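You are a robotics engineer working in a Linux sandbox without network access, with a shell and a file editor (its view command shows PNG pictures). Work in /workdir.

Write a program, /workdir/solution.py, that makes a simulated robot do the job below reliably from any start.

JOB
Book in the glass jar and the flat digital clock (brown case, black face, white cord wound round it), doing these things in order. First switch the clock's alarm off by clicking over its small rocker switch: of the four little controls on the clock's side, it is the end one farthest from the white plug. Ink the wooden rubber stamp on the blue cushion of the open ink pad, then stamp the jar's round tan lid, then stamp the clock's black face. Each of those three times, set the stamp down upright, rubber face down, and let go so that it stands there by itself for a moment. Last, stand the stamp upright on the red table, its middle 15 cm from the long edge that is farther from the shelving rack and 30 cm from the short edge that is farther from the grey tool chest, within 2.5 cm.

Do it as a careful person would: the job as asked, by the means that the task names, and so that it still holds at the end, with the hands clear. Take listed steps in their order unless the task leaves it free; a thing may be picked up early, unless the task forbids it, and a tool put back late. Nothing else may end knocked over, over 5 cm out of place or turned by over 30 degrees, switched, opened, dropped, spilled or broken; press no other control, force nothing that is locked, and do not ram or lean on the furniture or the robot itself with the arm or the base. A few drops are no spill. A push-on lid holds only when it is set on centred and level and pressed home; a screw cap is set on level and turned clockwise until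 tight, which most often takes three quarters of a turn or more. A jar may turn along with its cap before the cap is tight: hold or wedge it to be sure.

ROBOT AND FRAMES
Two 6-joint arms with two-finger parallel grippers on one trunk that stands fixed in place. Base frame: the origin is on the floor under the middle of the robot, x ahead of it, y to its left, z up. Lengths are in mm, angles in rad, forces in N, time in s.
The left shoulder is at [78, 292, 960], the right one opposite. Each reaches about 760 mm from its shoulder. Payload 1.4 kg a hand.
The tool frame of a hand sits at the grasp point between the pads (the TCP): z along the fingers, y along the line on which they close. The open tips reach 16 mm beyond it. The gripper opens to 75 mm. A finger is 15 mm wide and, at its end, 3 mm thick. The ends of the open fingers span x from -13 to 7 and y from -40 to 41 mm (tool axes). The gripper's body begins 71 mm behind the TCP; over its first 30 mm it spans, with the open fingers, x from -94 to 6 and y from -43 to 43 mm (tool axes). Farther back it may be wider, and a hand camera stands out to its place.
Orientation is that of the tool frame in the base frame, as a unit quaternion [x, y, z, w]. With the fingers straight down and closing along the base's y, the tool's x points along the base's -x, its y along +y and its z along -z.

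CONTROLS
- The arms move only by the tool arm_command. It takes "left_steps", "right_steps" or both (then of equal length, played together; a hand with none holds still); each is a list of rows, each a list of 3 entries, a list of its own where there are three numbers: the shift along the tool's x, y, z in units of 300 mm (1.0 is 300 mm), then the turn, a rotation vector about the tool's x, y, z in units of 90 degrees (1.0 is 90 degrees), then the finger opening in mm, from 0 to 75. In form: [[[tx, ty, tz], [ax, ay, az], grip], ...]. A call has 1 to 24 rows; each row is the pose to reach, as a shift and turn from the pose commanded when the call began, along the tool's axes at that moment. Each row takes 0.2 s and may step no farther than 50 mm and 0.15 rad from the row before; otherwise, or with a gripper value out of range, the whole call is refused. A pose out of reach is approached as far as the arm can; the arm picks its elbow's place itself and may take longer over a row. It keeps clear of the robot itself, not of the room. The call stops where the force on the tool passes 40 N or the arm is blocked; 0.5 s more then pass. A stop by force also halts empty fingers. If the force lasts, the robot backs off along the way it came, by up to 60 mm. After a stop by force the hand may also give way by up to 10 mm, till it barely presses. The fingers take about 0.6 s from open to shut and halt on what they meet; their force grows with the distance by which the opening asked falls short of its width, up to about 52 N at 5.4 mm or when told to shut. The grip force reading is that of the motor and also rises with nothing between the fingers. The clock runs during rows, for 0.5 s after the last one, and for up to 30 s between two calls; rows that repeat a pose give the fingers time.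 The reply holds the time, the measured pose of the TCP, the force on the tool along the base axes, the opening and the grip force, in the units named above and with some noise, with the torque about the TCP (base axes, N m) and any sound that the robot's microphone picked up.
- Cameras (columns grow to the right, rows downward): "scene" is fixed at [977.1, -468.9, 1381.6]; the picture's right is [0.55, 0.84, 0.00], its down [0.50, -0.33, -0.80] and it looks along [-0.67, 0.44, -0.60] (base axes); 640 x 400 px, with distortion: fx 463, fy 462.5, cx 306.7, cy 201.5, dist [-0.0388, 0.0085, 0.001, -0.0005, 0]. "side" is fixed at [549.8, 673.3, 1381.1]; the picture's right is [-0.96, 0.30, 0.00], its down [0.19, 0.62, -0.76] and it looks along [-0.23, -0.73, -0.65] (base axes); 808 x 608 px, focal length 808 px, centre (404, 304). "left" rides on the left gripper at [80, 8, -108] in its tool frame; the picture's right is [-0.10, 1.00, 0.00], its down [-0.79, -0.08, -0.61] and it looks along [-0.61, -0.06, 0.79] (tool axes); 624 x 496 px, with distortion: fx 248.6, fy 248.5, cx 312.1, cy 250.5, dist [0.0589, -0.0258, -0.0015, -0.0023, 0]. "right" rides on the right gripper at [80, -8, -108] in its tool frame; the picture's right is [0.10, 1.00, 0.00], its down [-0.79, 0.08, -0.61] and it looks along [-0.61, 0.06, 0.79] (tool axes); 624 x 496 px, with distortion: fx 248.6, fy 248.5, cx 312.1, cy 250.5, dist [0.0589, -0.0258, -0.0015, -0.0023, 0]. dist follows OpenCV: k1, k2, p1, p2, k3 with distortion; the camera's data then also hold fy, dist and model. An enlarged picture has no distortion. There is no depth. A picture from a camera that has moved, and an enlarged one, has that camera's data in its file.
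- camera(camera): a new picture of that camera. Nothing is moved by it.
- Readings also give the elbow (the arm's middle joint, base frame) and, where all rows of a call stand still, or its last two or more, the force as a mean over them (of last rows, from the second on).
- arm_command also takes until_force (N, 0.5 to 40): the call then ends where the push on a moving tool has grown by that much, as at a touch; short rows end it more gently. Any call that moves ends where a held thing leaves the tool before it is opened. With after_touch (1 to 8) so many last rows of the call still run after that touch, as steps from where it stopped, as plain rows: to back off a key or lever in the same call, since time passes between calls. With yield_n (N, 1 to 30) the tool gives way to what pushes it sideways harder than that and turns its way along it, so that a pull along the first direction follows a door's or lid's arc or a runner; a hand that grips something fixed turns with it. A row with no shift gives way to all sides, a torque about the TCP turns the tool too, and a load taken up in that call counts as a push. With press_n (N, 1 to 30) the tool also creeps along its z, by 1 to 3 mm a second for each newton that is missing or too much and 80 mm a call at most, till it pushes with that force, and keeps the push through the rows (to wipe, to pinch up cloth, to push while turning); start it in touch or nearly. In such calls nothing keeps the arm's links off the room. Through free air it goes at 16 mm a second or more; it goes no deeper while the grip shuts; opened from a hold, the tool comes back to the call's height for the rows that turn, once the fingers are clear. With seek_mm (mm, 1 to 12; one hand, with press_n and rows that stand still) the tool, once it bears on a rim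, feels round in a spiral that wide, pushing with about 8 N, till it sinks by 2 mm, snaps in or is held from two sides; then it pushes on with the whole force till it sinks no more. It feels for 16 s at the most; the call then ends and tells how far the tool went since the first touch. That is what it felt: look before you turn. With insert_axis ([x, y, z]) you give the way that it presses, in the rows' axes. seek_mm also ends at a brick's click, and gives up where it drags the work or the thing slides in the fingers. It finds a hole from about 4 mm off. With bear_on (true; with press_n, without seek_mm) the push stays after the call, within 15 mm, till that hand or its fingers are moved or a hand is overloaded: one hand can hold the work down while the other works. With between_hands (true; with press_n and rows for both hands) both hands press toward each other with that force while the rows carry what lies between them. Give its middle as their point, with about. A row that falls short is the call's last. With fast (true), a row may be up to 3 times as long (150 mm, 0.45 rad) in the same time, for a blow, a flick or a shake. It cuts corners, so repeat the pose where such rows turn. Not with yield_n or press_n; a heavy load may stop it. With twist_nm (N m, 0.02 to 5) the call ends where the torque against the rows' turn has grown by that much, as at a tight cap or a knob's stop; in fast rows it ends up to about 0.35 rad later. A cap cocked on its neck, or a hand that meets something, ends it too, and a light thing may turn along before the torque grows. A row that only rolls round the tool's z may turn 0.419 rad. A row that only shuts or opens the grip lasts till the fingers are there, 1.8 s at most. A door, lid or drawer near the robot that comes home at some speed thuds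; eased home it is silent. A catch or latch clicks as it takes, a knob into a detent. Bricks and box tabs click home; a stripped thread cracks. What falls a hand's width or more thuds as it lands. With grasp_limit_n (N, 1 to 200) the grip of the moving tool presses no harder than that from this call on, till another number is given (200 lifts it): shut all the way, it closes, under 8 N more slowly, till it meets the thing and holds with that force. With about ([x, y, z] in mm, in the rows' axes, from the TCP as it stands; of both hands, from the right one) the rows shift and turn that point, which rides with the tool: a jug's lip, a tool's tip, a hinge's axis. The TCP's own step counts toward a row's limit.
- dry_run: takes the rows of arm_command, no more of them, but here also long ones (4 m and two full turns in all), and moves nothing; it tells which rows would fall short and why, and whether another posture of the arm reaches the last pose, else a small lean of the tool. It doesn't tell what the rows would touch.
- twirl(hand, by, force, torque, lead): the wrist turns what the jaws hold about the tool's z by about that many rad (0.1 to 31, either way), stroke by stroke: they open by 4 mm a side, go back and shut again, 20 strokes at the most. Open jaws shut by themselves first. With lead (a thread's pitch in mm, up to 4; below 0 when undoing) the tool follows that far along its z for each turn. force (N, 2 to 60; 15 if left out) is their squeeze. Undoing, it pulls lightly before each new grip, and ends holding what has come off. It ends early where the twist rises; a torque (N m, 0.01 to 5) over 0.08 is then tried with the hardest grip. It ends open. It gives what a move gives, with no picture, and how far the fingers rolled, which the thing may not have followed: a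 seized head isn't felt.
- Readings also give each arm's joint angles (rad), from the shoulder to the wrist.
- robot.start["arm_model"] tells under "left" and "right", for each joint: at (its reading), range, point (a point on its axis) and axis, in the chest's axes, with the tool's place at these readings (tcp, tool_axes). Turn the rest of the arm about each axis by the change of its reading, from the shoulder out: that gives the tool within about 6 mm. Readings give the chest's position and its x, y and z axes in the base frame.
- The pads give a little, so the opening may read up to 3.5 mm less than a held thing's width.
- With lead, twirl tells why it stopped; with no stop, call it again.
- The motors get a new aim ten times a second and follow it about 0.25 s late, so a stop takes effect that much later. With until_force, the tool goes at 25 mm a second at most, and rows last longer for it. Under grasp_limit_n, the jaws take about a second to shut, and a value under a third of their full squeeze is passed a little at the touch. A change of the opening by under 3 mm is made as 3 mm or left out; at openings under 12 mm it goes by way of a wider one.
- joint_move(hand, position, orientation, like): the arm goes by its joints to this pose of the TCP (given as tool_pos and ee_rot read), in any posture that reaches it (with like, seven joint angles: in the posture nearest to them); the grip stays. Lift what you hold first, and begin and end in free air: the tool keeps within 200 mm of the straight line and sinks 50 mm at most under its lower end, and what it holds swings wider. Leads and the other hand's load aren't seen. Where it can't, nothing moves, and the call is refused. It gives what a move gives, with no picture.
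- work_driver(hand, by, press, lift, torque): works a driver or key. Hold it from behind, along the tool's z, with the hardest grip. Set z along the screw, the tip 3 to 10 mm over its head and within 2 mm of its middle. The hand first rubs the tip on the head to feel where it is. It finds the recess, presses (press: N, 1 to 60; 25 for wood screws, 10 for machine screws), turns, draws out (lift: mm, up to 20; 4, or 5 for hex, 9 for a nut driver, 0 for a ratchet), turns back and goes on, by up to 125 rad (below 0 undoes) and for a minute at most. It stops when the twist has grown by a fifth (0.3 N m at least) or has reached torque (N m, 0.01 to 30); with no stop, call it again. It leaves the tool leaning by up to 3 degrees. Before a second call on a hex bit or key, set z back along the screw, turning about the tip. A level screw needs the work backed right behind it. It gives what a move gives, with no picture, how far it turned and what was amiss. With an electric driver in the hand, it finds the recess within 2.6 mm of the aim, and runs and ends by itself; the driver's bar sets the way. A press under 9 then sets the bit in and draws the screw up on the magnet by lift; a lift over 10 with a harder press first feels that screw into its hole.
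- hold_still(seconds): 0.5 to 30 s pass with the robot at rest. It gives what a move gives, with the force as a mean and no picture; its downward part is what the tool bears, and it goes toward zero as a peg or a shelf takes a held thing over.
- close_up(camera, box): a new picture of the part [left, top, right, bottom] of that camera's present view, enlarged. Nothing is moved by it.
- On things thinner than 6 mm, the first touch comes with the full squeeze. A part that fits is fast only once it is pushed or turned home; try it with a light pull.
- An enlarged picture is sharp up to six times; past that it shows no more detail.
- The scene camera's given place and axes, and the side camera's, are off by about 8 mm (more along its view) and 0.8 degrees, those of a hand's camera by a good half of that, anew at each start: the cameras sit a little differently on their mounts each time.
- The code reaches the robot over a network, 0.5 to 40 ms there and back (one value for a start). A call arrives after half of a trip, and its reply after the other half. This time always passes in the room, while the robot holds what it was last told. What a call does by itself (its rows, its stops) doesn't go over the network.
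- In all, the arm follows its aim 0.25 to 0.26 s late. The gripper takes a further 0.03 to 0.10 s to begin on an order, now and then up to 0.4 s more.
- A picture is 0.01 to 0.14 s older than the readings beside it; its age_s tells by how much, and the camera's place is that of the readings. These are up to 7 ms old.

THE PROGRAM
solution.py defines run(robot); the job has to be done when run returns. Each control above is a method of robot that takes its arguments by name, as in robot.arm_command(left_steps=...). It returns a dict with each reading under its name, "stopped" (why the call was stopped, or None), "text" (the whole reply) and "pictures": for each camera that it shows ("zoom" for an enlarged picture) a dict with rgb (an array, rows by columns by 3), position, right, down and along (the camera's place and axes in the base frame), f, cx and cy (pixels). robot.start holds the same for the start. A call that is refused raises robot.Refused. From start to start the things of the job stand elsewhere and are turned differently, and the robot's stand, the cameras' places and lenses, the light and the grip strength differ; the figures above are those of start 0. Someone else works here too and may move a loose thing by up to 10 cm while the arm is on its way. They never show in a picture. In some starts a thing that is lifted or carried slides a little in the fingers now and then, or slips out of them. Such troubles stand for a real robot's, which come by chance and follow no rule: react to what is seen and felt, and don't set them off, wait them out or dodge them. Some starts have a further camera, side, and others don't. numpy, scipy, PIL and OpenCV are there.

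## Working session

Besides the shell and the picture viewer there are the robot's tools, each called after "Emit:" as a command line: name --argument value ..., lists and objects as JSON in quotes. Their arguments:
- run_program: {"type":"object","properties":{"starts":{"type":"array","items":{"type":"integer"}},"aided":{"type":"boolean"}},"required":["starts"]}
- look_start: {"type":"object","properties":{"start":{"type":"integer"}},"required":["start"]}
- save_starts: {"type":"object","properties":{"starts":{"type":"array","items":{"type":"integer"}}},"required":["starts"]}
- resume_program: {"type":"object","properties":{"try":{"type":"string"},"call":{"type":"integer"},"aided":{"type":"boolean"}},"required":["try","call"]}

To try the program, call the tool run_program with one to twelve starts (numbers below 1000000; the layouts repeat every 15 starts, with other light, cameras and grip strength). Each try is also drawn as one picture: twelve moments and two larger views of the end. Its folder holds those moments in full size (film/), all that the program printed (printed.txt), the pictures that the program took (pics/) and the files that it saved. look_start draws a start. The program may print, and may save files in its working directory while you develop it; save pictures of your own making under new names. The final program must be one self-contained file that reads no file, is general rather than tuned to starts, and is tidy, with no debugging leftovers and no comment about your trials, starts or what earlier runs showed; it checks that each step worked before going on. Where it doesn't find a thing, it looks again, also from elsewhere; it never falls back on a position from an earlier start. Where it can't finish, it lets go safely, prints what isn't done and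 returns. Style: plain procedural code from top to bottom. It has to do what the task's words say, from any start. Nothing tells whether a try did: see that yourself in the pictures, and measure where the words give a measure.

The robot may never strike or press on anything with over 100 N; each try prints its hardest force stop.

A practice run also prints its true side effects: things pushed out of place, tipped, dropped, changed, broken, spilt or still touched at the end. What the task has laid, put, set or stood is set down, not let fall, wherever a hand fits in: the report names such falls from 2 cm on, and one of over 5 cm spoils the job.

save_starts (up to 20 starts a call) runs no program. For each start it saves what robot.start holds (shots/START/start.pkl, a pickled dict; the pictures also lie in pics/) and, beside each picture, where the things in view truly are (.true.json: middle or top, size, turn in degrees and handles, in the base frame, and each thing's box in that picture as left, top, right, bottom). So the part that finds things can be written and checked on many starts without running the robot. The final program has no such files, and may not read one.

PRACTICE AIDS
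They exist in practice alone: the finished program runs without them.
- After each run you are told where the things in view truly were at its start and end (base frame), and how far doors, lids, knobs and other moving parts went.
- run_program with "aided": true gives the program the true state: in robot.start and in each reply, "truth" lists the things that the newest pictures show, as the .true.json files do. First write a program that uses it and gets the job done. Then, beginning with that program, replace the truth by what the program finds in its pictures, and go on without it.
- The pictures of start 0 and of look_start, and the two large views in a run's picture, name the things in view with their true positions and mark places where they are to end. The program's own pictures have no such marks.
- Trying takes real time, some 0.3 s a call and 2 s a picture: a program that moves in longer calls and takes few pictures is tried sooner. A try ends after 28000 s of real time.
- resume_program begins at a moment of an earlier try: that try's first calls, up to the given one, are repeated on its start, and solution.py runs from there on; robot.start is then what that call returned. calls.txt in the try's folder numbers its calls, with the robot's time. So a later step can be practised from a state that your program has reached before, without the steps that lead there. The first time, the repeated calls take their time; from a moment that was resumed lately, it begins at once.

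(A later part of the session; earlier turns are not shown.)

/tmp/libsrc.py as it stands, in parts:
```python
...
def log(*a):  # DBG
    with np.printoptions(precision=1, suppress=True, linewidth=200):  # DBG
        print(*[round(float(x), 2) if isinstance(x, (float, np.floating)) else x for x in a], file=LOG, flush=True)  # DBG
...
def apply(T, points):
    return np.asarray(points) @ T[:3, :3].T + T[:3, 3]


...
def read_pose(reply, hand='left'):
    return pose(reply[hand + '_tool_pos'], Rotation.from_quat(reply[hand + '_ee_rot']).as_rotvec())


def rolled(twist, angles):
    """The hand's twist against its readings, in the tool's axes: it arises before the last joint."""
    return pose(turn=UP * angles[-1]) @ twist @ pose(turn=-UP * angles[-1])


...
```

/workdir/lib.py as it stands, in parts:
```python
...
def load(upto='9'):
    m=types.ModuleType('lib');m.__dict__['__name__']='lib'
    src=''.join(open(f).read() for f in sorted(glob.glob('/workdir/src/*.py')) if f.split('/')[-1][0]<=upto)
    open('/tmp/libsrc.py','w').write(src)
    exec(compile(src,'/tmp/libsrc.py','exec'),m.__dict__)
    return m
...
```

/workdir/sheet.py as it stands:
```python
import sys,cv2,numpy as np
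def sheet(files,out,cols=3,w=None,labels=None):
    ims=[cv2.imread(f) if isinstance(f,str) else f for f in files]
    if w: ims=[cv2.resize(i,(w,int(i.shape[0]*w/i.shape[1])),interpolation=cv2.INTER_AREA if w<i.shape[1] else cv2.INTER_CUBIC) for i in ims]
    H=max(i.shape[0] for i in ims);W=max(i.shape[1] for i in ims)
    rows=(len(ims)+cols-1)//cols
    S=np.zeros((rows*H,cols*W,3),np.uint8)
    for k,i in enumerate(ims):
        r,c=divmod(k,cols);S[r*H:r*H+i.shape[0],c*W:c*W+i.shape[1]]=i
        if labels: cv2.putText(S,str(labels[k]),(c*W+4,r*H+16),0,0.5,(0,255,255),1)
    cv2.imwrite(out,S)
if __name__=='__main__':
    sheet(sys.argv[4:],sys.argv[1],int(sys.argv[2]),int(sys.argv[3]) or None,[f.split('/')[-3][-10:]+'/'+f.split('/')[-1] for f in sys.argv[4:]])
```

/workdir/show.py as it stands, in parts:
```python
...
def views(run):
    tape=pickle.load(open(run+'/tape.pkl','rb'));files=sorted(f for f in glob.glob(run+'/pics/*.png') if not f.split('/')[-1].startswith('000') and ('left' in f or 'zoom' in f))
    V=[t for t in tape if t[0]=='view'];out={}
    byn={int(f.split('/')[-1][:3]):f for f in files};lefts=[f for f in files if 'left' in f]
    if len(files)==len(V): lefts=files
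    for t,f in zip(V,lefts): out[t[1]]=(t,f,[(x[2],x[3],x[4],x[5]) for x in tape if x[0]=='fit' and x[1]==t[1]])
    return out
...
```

```bash
cd /workdir; python3 sm.py 015
```

```text
start1 t 175.9 R0.75/0.45 click@12 R0.47/0.65 pad[-1.1 -7.1 2.1] jar[ 5.2 -1.8 -1.4] clock[-2.4 -1.7 0.2] !!['stopped in row 3 (left hand): the held thing left the tool; th(t167.9) <NOT SET table False t170.1> <DROPPED t170.1> <FOUND stamp t175.9> <Traceback (most recent call last): t175.9> <RuntimeError: the stamp cannot be taken where it is t175.9>
start2 t 223.3 R0.84/0.49 click@6 R0.43/0.52 pad[-3.9 1.5 -1.3] jar[ 1. -1.4 -0.6] <LOST clock t141.1> <NOT SET clock True t141.1> !!['left hand out of reach, (t141.1) !!['left hand out of reach, (t142.7) <FOUND clock t146.7> <ASIDE t146.7> clock[ 0. -3.3 -0.9] table[ 2.6 -0.9 1.8] M0.45 [-3.7 2.6 -0.4] true 0 1
start3 t 224.7 R0.72/0.42 click@6 R0.43/0.54 pad[ 1.5 -5.9 2.3] <NOT SET jar True t123.2> <LOST jar t126.0> <NOT SET jar True t126.0> <FOUND jar t129.2> <MOVED jar (647.5 139.5 755.3 yaw 8.0 lean 0.0) (637.8 141.9 736.2 yaw 8.7 t132.6> <NOT SET jar True t132.6> <LOST jar t134.6> <NOT SET jar True t134.6> <FOUND jar t137.9> <NOT SET jar True t149.8> <LOST jar t152.6> <NOT SET jar True t152.6> <FOUND jar t155.8> <MOVED jar (647.8 138.7 753.8 yaw 1.8 lean 0.0) (636.3 139.7 736.6 yaw 1.5 t159.2> <NOT SET jar True t159.2> <LOST jar t162.2> <NOT SET jar True t162.2> <FOUND jar t166.3> <NOT SET jar True t178.6> <LOST jar t181.6> <NOT SET jar True t181.6> <FOUND jar t184.8> <NOT SET jar True t196.9> <LOST jar t199.6> <NOT SET jar True t199.6> <Traceback (most recent call last): t200.8> <RuntimeError: the stamp does not come to stand on the jar t200.8>
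start4 t 185.0 R0.67/0.39 click@8 R0.55/0.73 pad[ 2.5 -6. 2.4] jar[ 4. -0.4 -2.8] clock[ 0.6 -7.4 0.4] table[ 3.8 -1.2 4.5] M0.45 [-5.4 -2.5 0.9] true 1 -6
start6 t 281.6 R0.67/0.4 click@12 R0.44/0.54 pad[-1.6 -0.5 -1.7] jar[ 3. -2.7 -2. ] <LOST clock t151.4> <NOT SET clock True t151.4> !!['left hand out of reach, (t151.4) !!['left hand out of reach, (t153.2) <FOUND clock t157.6> <ASIDE t157.6> !!['left hand out of reach, (t192.0) <LOST clock t193.3> <NOT SET clock True t193.3> !!['left hand out of reach, (t193.3) !!['left hand out of reach, (t194.9) <FOUND clock t198.8> <ASIDE t198.8> clock[-2.2 -2.3 -0.2] table[ 3.1 -2.8 -4.5] M0.45 [10.4 -1. -4.2] true 6 1
start8 t 183.3 R0.76/0.43 click@6 R0.44/0.72 pad[ 0.3 -6.6 2.2] jar[ 3. -1. -2.3] clock[-0.3 -2. 0.5] table[ 4. -5.1 -4.2] M0.45 [10. -5.3 -4.1] true 8 -4
```

```bash
cd /workdir && cat > lg.sh <<'E'
#!/bin/bash
# lg.sh RUN from_regex to_regex [n]
awk "/$2/{f=1} f{print} f&&/$3/{exit}" runs/$1/log.txt | grep -v "held stamp\|best9 stamp" | sed -e "s/\[('rubber st', /T /" -e 's/, None)\]//' -e 's/ F \[[^]]*\]//' -e 's/  */ /g' | cut -c1-${5:-140} | tail -${4:-60}
E
chmod +x lg.sh; ./lg.sh 015_start3 "TRY jar" "FOUND" 40; echo; ./lg.sh 015_start2 "TRY clock" "FOUND" 34
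```

```text
 travel 2 [-34, 8]
 movel 4 (436.8 21.8 964.2 yaw -36.8 lean 44.8) err [ 0.1 0.9 -2. ] [ 0.1 0.1 -0.1] w 30.2 t 111.8 # 99
 movel 8 (603.2 149.3 964.2 yaw -10.3 lean 43.7) err [-2.9 -2.2 13.1] [-1. -1.2 -0.5] w 30.2 t 113.9 # 100
 look 25 # 101
 in hand: knob [ 2.4 0.3 -3.9] axis [-43.6 0.5] w 30.2 T [594.0, 142.0, 963.0], -112.0, 1
 near jar (647.9 139.7 753.2 yaw -3.5 lean 0.2) 79 0.98
 travel 1 [1]
 movel 3 (652.2 138.6 919.6 yaw -10.9 lean 43.6) err [ 0.7 -0.9 1.4] [-0.4 0.4 0.5] w 30.2 t 115.2 # 102
 look 26 # 103
 in hand: knob [ 1.5 0.3 -4.4] axis [-43.4 0.6] w 30.2 T [654.0, 131.0, 923.0], -111.0, 1
 near jar (639.3 143.0 738.1 yaw -3.1 lean 0.3) 77 0.99
 movel 4 (647.1 140.3 918.5 yaw -10.2 lean 43.3) err [ 0.8 -0.5 -12.4] [ 0.2 1.2 -0.1] w 30.2 t 116.6 # 104
 movel 2 (645.1 141.1 903.6 yaw -10.4 lean 42.9) err [0.9 0.6 1.6] [ 0. -0.2 0.2] w 30.2 t 117.5 # 105
 movel 2 (644.4 141.9 902.7 yaw -10.4 lean 43.3) err [ 1. -0.1 2. ] [ 0.1 -0.3 0. ] w 30.2 t 118.5 # 106
 movel 2 (644.1 141.9 902.2 yaw -10.5 lean 43.5) err [1.7 0.1 2.4] [-0.3 -0.7 0.1] w 30.2 t 119.5 # 107
 movel 2 (644.3 142.0 902.1 yaw -10.4 lean 43.7) err [ 1.3 -0. 2.2] [-0. -0.5 0.1] w 30.2 t 120.4 # 108
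 movel 2 (644.2 142.0 901.8 yaw -10.4 lean 43.7) err [1.1 0.1 2.5] [-0.1 -0.4 -0.1] w 30.2 t 121.3 # 109
 movel 2 (644.1 142.0 901.8 yaw -10.4 lean 43.7) err [ 0.6 -0.5 2.4] [ 0. -0.3 0. ] w 30.2 t 122.3 # 110
 movel 2 (643.9 141.8 901.7 yaw -10.4 lean 43.6) err [0.6 0.2 2.2] [-0.1 -0.4 -0. ] w 30.2 t 123.2 # 111
 lowered [33.6 18.7 17.8 17.3 17.2 16.9 16.9 16.8 16.5] [ 5.5 -2.5 2.2]
NOT SET jar True
 movel 2 (644.5 142.0 928.9 yaw -10.4 lean 44.0) err [ -7.1 1.8 -12.7] [ 0.8 2.4 -0.1] w 30.2 t 124.3 # 112
 movel 1 (644.5 142.0 928.9 yaw -10.4 lean 44.0) err [-0.1 0.7 -2.1] [0.2 0.5 0.1] w 30.2 t 125.0 # 113
TRY jar 125.0
 travel 1 [24]
 movel 2 (599.0 149.9 942.4 yaw -10.4 lean 43.4) err [ 1. 1.3 -5.7] [ 0.1 0.3 -0.4] w 30.2 t 126.0 # 114
 look 27 # 115
 in hand: knob [ 2.7 0.3 -2.9] axis [-43.2 0.2] w 30.2 T [589.0, 151.0, 913.0], -111.0, 3
 near jar (639.3 143.0 738.1 yaw -3.1 lean 0.0) 0 0.0
 best1 jar (1120.5 234.9 760.5 yaw 1.9 lean 0.1) 22 0.92
LOST jar
NOT SET jar True
 movel 2 (600.0 151.2 961.7 yaw -10.9 lean 43.1) err [-1.2 0. -3.3] [ 0. 0.3 -0. ] w 30.2 t 127.2 # 116
TRY jar 127.2
 travel 1 [51]
 movel 7 (430.0 80.0 1000.0 yaw -30.8 lean 15.0) err [ 1.9 -1.1 13.3] [-0.3 -2.6 0.7] w 30.2 t 129.2 # 117
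 look 28 # 118
 in hand: knob [ 2.7 -0.1 -2. ] axis [-43.3 0.2] w 30.2 T [419.0, 77.0, 995.0], -129.0, 27
 best2 jar (645.6 140.7 757.6 yaw 8.0 lean 0.1) 51 0.96
FOUND jar (645.6 140.7 757.6 yaw 8.0 lean 0.1) T [419.0, 77.0, 995.0], -129.0, 27, None), ('ink pad', [425.0, 18.0, 774.0], -138.0, None, No

 movel 1 (608.9 170.0 912.9 yaw -3.0 lean 40.0) err [-0.4 0.1 -2.1] [0.1 0.2 0. ] w 74.5 t 130.2 # 117
 movel 1 (608.9 170.0 912.9 yaw -3.0 lean 40.0) err [ 1.2 0.8 -1. ] [ 0.1 -0.2 -0.1] w 74.5 t 131.0 # 118
 movel 1 (608.9 170.0 912.9 yaw -3.0 lean 40.0) err [ 0.3 0.9 -2.2] [ 0.1 0. -0.1] w 74.5 t 131.7 # 119
 movel 1 (608.9 170.0 912.9 yaw -3.0 lean 40.0) err [-0.9 -0. -2.5] [ 0. 0.1 -0.2] w 74.5 t 132.4 # 120
 grip 0 30.2 29.3 at [607.2 170.7 911. ]
 movel 2 (607.2 170.7 936.0 yaw -2.8 lean 39.3) err [-1.9 -0.1 -7.7] [0.2 0.8 0. ] w 30.2 t 135.9 # 122
 movel 1 (607.2 170.7 936.0 yaw -2.8 lean 39.3) err [ 0.1 -0.1 -3.5] [ 0. 0.5 -0. ] w 30.2 t 136.6 # 123
 look 32 # 124
 in hand: knob [-5.1 -0. -4.6] axis [-39. -0.6] w 30.2 T [610.0, 168.0, 910.0], 106.0, 1
 travel 1 [4]
 movel 12 (500.0 -80.6 928.5 yaw -63.7 lean 39.0) err [ 4.1 3.8 12.6] [ 0.6 -0.4 0.3] w 30.2 t 139.7 # 125
 look 33 # 126
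 in hand: knob [-5.5 0.5 -5. ] axis [-39.2 -0.2] w 30.2 T [509.0, -78.0, 916.0], 46.0, 1
 near clock (584.2 -163.0 770.9 yaw 45.3 lean 0.3) 346 0.68
 travel 1 [1]
 movel 3 (522.3 -124.3 888.1 yaw -65.0 lean 39.2) err [ 2.1 -2.7 7.2] [-0.7 -1.2 -0.5] w 30.2 t 141.1 # 127
 look 34 # 128
 in hand: knob [-5.5 0.2 -5.1] axis [-39.1 -0.4] w 30.2 T [518.0, -118.0, 846.0], 44.0, 2
 near clock (587.3 -168.7 763.5 yaw 46.9 lean 0.2) 63 0.12
 best4 clock (737.6 -288.7 765.3 yaw 46.6 lean 1.1) 88 0.28
LOST clock
NOT SET clock True
 !! ['left hand out of reach, approached as far as the arm can: row 1 (row 1: the arm is stretched; short by 10.0 mm and 0.0 rad)'] None
 movel 2 (524.4 -127.0 920.3 yaw -66.2 lean 40.4) err [ -2.3 2.2 -24.7] [ 0.3 0.5 -0.2] w 30.2 t 142.7 # 129
 !! ['left hand out of reach, approached as far as the arm can: row 1 (row 1: the arm is stretched; short by 7.0 mm and 0.0 rad)'] None
 movel 2 (524.4 -127.0 920.3 yaw -66.2 lean 40.4) err [ -4.3 3.4 -24.4] [ 0.7 0.9 -0. ] w 30.2 t 143.5 # 130
TRY clock 143.5
 movel 3 (490.7 -96.5 953.2 yaw -65.8 lean 39.4) err [ -3.5 2.1 -16.5] [1.8 2.3 0. ] w 30.2 t 144.6 # 131
 travel 1 [38]
 movel 8 (430.0 80.0 1000.0 yaw -30.8 lean 15.0) err [ 2. -6.1 1. ] [-1.6 -2.8 -0.6] w 30.2 t 146.7 # 132
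 look 35 # 133
 in hand: knob [-4.3 0. -5.5] axis [-38.7 -0.4] w 30.2 T [431.0, 77.0, 981.0], 77.0, 21
 best4 clock (590.0 -158.0 765.6 yaw 45.8 lean 0.3) 102 0.78
FOUND clock (590.0 -158.0 765.6 yaw 45.8 lean 0.3) T [431.0, 77.0, 981.0], 77.0, 21, None), ('ink pad', [340.0, 162.0, 774.0], -40.0, None, 
```

```bash
cd /workdir && python3 show.py 015_start3 25 26 27 c=3 crop=100,0,560,300 s=1.3 && cp v/a.png v/b.png && python3 show.py 015_start2 33 34 35 c=3 crop=100,0,560,300 s=1.3 && python3 -c "
import cv2,numpy as np
cv2.imwrite('v/a.png',np.vstack([cv2.imread('v/b.png'),cv2.imread('v/a.png')]))"
```

```text
(no output)
```

View /workdir/v/a.png

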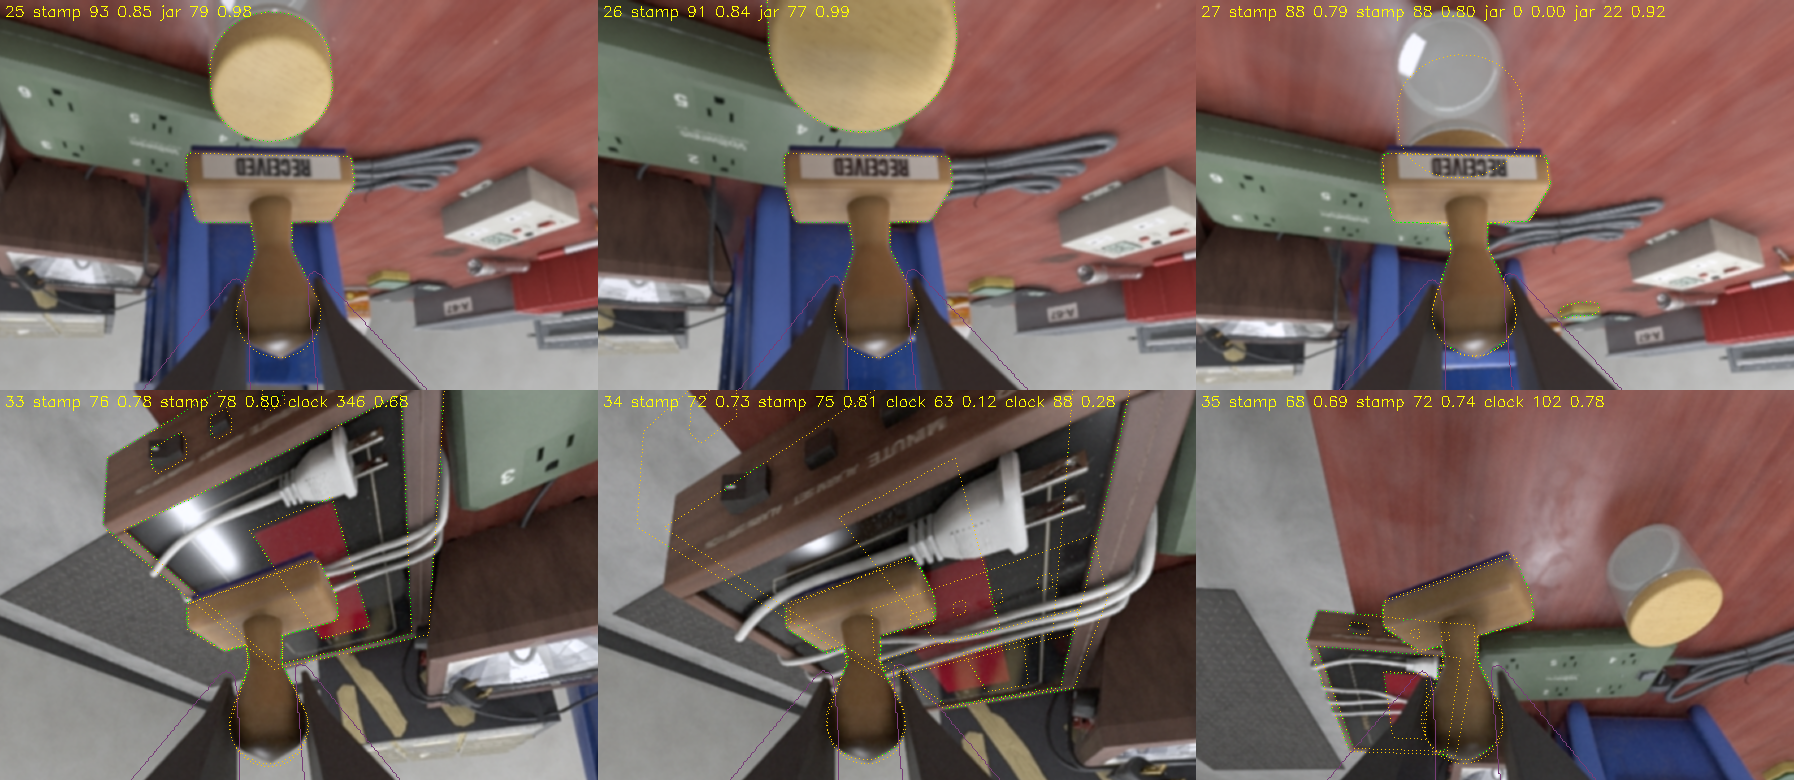

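```bash
cd /workdir && cat > t3.py <<'E'
import show,lib,numpy as np,glob,json,sys
L=show.L
np.set_printoptions(precision=1,suppress=True)
allv=[]
for run in sorted(glob.glob('runs/%s*'%sys.argv[1])):
    V=show.views(run);o=[]
    for n,e in V.items():
        p=json.load(open(e[1].replace('.png','.json')))
        T=L.read_pose(e[0][3]);d=np.array(p['position'])-L.apply(T,[80,8,-108]);allv.append(np.linalg.norm(d))
        if np.linalg.norm(d)>2.5:o.append('%d%s age%.2f'%(n,d,p.get('age_s',-1)))
    print(run[9:],' '.join(o))
print(np.percentile(allv,[50,80,90,99]))
print(p.keys())
E
python3 t3.py 015; sed -n '100,106p' runs/015_start3/calls.txt | cut -c1-200
```

```text
start1 
start2 
start3 
start4 
start6 
start8 
[0.7 0.9 1.1 1.4]
dict_keys(['position', 'right', 'down', 'along', 'f', 'cx', 'cy', 'fy', 'dist', 'model', 'age_s'])
100 113.9 s arm_command
101 113.9 s camera
102 115.2 s arm_command
103 115.2 s camera
104 116.6 s arm_command
105 117.5 s arm_command
106 118.5 s arm_command
```

```bash
cd /workdir && cat > t4.py <<'E'
import lib,numpy as np,glob,pickle,sys
L=lib.load('4')
np.set_printoptions(precision=1,suppress=True,linewidth=200)
tape=pickle.load(open('runs/%s/tape.pkl'%sys.argv[1],'rb'));t0,t1=map(float,sys.argv[2:4]);held=None
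for e in tape:
    if e[0]=='view':
        if e[4]['held'] is not None: held,tw=e[4]['held'],e[4]['twist']
        if t0<=e[3]['time']<=t1: print('   view',e[1])
    if e[0]=='cmd' and e[1]=='left' and held is not None and t0<=e[3]['time']<=t1:
        r=e[3];T=L.read_pose(r)@L.rolled(tw,r['left_joint angles'])
        s=[t for t in r['truth'] if t['name']=='rubber stamp']
        print(r['time'],T[:3,3],np.array(s[0]['centre'])-L.apply(T@held,[0,0,39]) if s else '',np.round(r['left_joint angles'],3).tolist(),np.array(r['left_wrist_force']),np.array(e[2][0])*300)
E
python3 t4.py 015_start3 108 127; python3 t4.py 015_start2 135 147
```

```text
108.6 [437.2  21.2 827.4] [-5.6 -8.3  4.2] [0.642, 0.494, 0.0, 1.981, -0.052, 1.578, -0.031] [-1.9  1.5  1.3] [0 0 0]
109.5 [434.2  23.4 839.8] [-5.2 -7.8  3.8] [0.642, 0.464, 0.0, 1.953, 0.033, 1.578, -0.031] [-2.7  1.1 -2.8] [-16.5   0.6 -18.8]
110.3 [436.8  21.8 853.5] [-6.2 -7.9  4.1] [0.641, 0.433, 0.0, 1.953, 0.035, 1.576, -0.03] [ 0.4 -0.6 -3.2] [-10.9   0.4  -7.3]
   view 24
111.8 [436.9  22.7 962.2] [-5.5 -7.9  7.4] [0.639, 0.283, 0.0, 1.693, 0.445, 1.574, -0.033] [-1.3  1.  -2.7] [-73.    2.6 -83.1]
113.9 [600.3 147.1 977.3] [-4.6 -5.4  7.3] [0.295, 0.674, 0.0, 1.058, 0.689, 1.648, 0.059] [-8.5  2.  -3.6] [-38.4 202.   37.2]
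   view 25
115.2 [652.9 137.7 921. ] [ 4.7 -7.4 23.4] [0.284, 1.025, 0.0, 0.641, 0.784, 1.651, 0.058] [ 8.6 -2.9  1. ] [-1.   0.8 78.1]
   view 26
116.6 [647.9 139.8 906.1] [-3.1 -4.9  5.1] [0.284, 1.004, 0.0, 0.731, 0.733, 1.653, 0.054] [ 9.5 -3.7 -0.4] [ 6.3  1.4 -2. ]
117.5 [646.  141.7 905.2] [-2.5 -4.8  5.1] [0.284, 0.962, 0.0, 0.822, 0.672, 1.66, 0.054] [ 7.9 -3.1  0.5] [3.9 0.7 0.1]
118.5 [645.4 141.8 904.7] [-2.1 -4.9  5.7] [0.284, 0.944, 0.0, 0.859, 0.642, 1.662, 0.051] [12.7 -3.8  1.6] [ 2.8 -0.2  0.9]
119.5 [645.8 142.  904.6] [-1.7 -5.   5.8] [0.284, 0.934, 0.0, 0.885, 0.618, 1.66, 0.051] [ 7.9 -2.3  0.6] [ 2.6 -0.2  1.1]
120.4 [645.6 142.  904.3] [-1.5 -5.1  6.1] [0.284, 0.93, 0.0, 0.89, 0.613, 1.663, 0.051] [ 6.9 -1.7  0.7] [ 2.7 -0.4  0.9]
121.3 [645.3 142.1 904.3] [-2.2 -4.2  6.1] [0.284, 0.932, 0.0, 0.888, 0.616, 1.662, 0.051] [ 5.1 -1.   0.9] [ 2.6 -0.3  1. ]
122.3 [644.7 141.5 904.2] [-1.6 -3.6  6.2] [0.286, 0.932, 0.0, 0.887, 0.62, 1.663, 0.051] [ 6.3 -1.5  0.2] [ 2.5 -0.4  1.1]
123.2 [644.5 142.  903.9] [-1.4 -4.1  6.5] [0.284, 0.929, 0.0, 0.894, 0.614, 1.662, 0.051] [ 5.5 -2.5  2.2] [2.3 0.1 1.3]
124.3 [637.4 143.8 916.2] [-2.4 -3.2  6. ] [0.286, 0.944, 0.0, 0.796, 0.742, 1.663, 0.051] [-11.4   3.2  -3. ] [-16.2   0.9 -19. ]
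125.0 [644.4 142.7 926.8] [-3.1 -4.8  5.6] [0.284, 0.951, 0.0, 0.757, 0.742, 1.66, 0.051] [-8.9  2.8 -3.9] [-13.6   0.1  -5.5]
126.0 [600.  151.2 936.7] [-6.5 -1.4 -2.4] [0.291, 0.698, 0.0, 1.162, 0.592, 1.662, 0.052] [ 4.6 -1.1 -1.8] [ 25.1  -0.8 -41.5]
   view 27
135.9 [605.3 170.6 928.3] [ 5.1 -1.9 -2.5] [0.237, 0.7, 0.0, 1.19, 0.564, 1.639, 0.206] [-3.4  0.8 -2.3] [-16.1  -2.  -19.1]
136.6 [607.3 170.6 932.5] [ 5.  -2.9 -2.7] [0.236, 0.7, 0.0, 1.176, 0.572, 1.637, 0.206] [-4.   1.3 -3.1] [-6.3 -0.4 -4.8]
   view 32
139.7 [504.1 -76.8 941.1] [ 4.3  1.3 -8. ] [0.63, 0.874, 0.0, 0.838, 0.789, 1.23, -0.319] [-9.5  6.6 -4. ] [  91.4 -253.7  -43.8]
   view 33
141.1 [ 524.4 -127.   895.3] [ -7.3  10.2 -33.6] [0.675, 1.241, 0.0, 0.332, 0.894, 1.232, -0.307] [-4.9  4.3  0.7] [-3.4 -2.3 73.3]
   view 34
142.7 [ 522.1 -124.8  895.6] [ -1.3   3.7 -13.5] [0.675, 1.216, 0.0, 0.374, 0.885, 1.232, -0.307] [-0.5  0.9 -0.7] [-16.9  -1.4 -18.4]
143.5 [ 520.1 -123.6  895.9] [ -1.2   4.4 -13.8] [0.675, 1.229, 0.0, 0.346, 0.911, 1.232, -0.307] [-3.1  3.6 -1.5] [-18.7  -0.4 -16.4]
144.6 [487.2 -94.4 936.7] [ 14.3 -10.2  17.5] [0.672, 0.925, 0.0, 0.745, 0.867, 1.232, -0.309] [11.5 -8.1  2.5] [ -9.4 -18.6 -66.7]
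146.7 [ 432.    73.9 1001. ] [ 2.4  0.3 -5.4] [0.52, 0.515, 0.0, 1.087, 1.199, 1.513, 0.037] [-2.8  2.2 -3.4] [ 100.8   18.7 -164.9]
   view 35
```

```bash
cd /workdir; grep -h "PLAN clock" runs/015_start*/log.txt; ./lg.sh 015_start1 "TRY table" "Traceback" 24 230; N=$(grep "  look" runs/015_start1/log.txt | tail -1 | awk '{print $2}'); python3 show.py 015_start1 $((N-2)) $((N-1)) $N c=3 crop=100,0,560,330 s=1.3
```

```text
PLAN clock [ 0.  44.   0.  -9.6] 0.3
PLAN clock [ 10.   40.  180.  -18.4] 0.3
PLAN clock [ 10.   44.  180.  -17.6] 0.3
PLAN clock [ 0.  40.   0.   5.2] 0.3
PLAN clock [ 20.   44.  180.  -12.3] 0.3
PLAN clock [ 10.   44.  180.   -8.6] 0.3
PLAN clock [  0.   44.  180.   -6.4] 0.3
PLAN clock [ 0.  40.   0.   0.7] 0.3
 movel 2 (526.4 -126.0 865.0 yaw -42.2 lean 44.0) err [ 0.2 -0.5 0. ] [-0.2 -0.1 0. ] w 74.8 t 159.1 # 145
 look 42 # 146
 near stamp (527.6 -126.8 805.8 yaw 46.6 lean 0.5) 98 0.72
 grip 0 30.4 31.3 at [ 525.6 -126.3 864.5]
 movel 2 (525.6 -126.3 889.5 yaw -42.3 lean 43.8) err [ 0.1 0.1 -2.9] [ 0.3 0.4 -0.1] w 30.4 t 162.9 # 148
 look 43 # 149
 in hand: knob [-2.3 0. -3.8] axis [-43.1 0.7] w 30.4 T [526.0, -130.0, 867.0], -134.0, 1
 travel 4 [-43, -30, -5, 1]
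 movel 2 (510.9 -112.7 936.6 yaw -42.4 lean 43.3) err [ -0. 0.5 -13.4] [ 0.6 0.8 -0. ] w 30.4 t 164.6 # 150
 movel 14 (479.2 264.7 936.6 yaw -7.8 lean 43.1) err [-2.9 -1.5 1.6] [-0.2 -0. 0.5] w 30.4 t 167.9 # 151
 !! ['stopped in row 3 (left hand): the held thing left the tool; the commanded pose is now the measured one'] stopped in row 3 (left hand): the held thing left the tool; the commanded pose is now the measured one
 movel 3 (479.2 264.7 871.7 yaw -7.8 lean 43.1) err [ 1.3 -0.5 9.7] [-0. -1. -0.] w 0.0 t 170.1 # 152
NOT SET table False
TRY table 170.1
DROPPED T [533.0, 221.0, 776.0], -122.0, 89
 grip 75 75.2 0.0 at [480.5 264.3 881.4]
 movel 5 (435.6 269.7 928.1 yaw -7.9 lean 44.1) err [ 2.8 -0.1 0.1] [ 0. -0.4 0.3] w 75.2 t 173.0 # 154
 movel 1 (438.4 269.6 949.5 yaw -7.7 lean 44.4) err [-5. 0.5 -5.2] [ 0.1 1.1 -0.1] w 75.2 t 173.8 # 155
 travel 1 [85]
 movel 8 (430.0 80.0 1000.0 yaw -30.7 lean 15.0) err [1.4 0.7 6.1] [-0.2 -1.3 -0.2] w 75.2 t 175.9 # 156
 look 44 # 157
 best140 stamp (499.8 245.8 772.7 yaw 58.0 lean 89.9) 76 0.86
FOUND stamp (499.8 245.8 772.7 yaw 58.0 lean 89.9) T [533.0, 221.0, 776.0], -122.0, 89, None), ('ink pad', [457.0, 20.0, 774.0], 70.0, None, None), ('lid', [608.0, 170.0, 837.0], -135.0, 0, None), ('ink pad', [423.0, 33.0, 768.0],
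Traceback (most recent call last):
```

View /workdir/v/a.png

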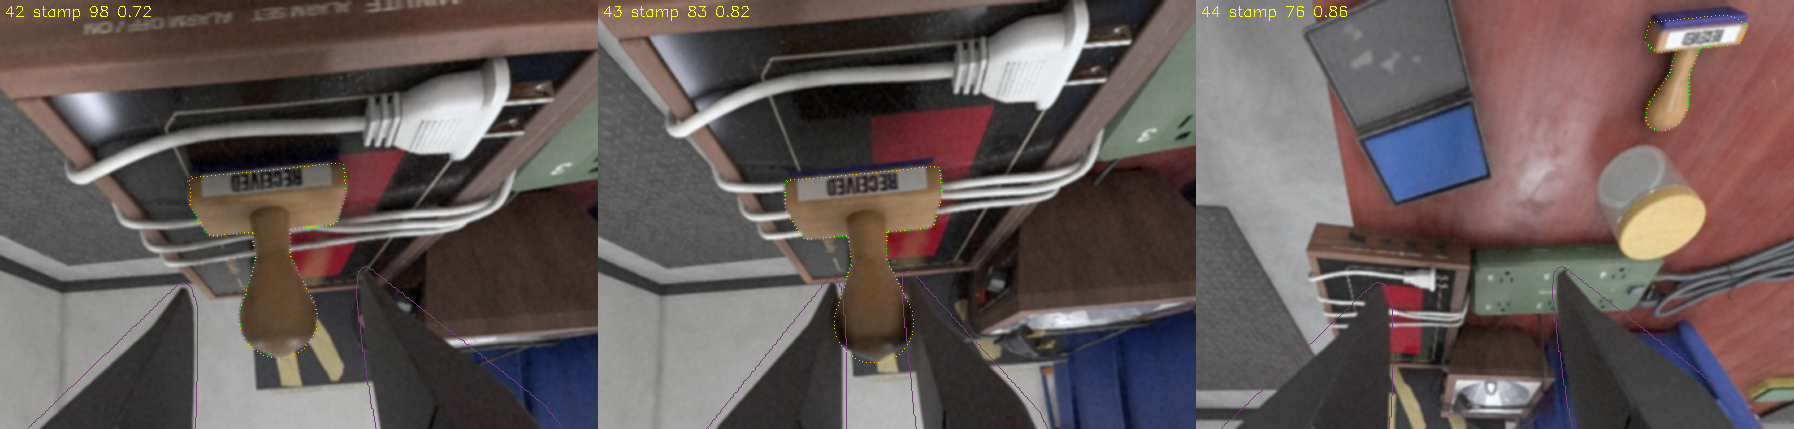

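```bash
cd /workdir && cat offl.py && python3 - <<'E'
import pickle,numpy as np
s=pickle.load(open('shots/0/start.pkl','rb'));m=s['arm_model']['left']
for k in m: print(k,m[k])
E
```

```text
import lib,pickle,numpy as np,time,sys
from jo import world
L=lib.load('4');L.log=lambda *a:print('  ',*[np.round(x) if isinstance(x,np.ndarray) else x for x in a],end='')
for s in range(15):
    st=pickle.load(open(f'shots/{s}/start.pkl','rb'))
    job=dict(model=st['arm_model']['left'],chest=L.pose(st['chest position']),twist=np.eye(4),level=760.,places=world(s),held=None);t=time.time()
    print(s,end='')
    for kind in ('pad','jar','clock','table'):
        g=L.plan_grasp(job,kind);S=job['places'].pop('stamp');job['held']=L.inverse(L.hand_at(L.apply(S,L.KNOB),*g))@S
        yaw=L.plan_landing(job,kind);job['places']['stamp']=L.spot_on(job,kind)@L.pose(turn=L.UP*yaw);job['held']=None
    print(' t %.1f'%(time.time()-t))
at [0.4098, 0.05184, 0.0, 1.63782, 1.44915, 1.57045, 0.4098]
range [[-2.58309, 3.01942], [-1.53589, 2.05949], [0.0, 0.0], [0.03491, 3.05433], [-1.53589, 1.53589], [0.03491, 3.10669], [-2.05949, 2.05949]]
point [[60.0, 300.0, -40.9], [78.3, 292.0, 0.0], [78.3, 292.0, 0.0], [90.9, 286.6, 263.6], [320.5, 186.8, 294.2], [357.0, 171.0, 220.3], [320.8, 186.7, 184.9]]
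axis [[0.0, 0.0, -1.0], [0.3984, 0.9172, 0.0], [0.0, 0.0, 0.0], [0.3984, 0.9172, 0.0], [0.3984, 0.9172, 0.0], [0.9172, -0.3984, 0.0027], [-0.0023, 0.0015, 1.0]]
slides [False, False, False, False, False, False, False]
tcp [277.1, 186.5, 53.8]
tool_axes [[-1.0, -0.0002, -0.0023], [-0.0002, 1.0, -0.0015], [0.0023, -0.0015, -1.0]]
```

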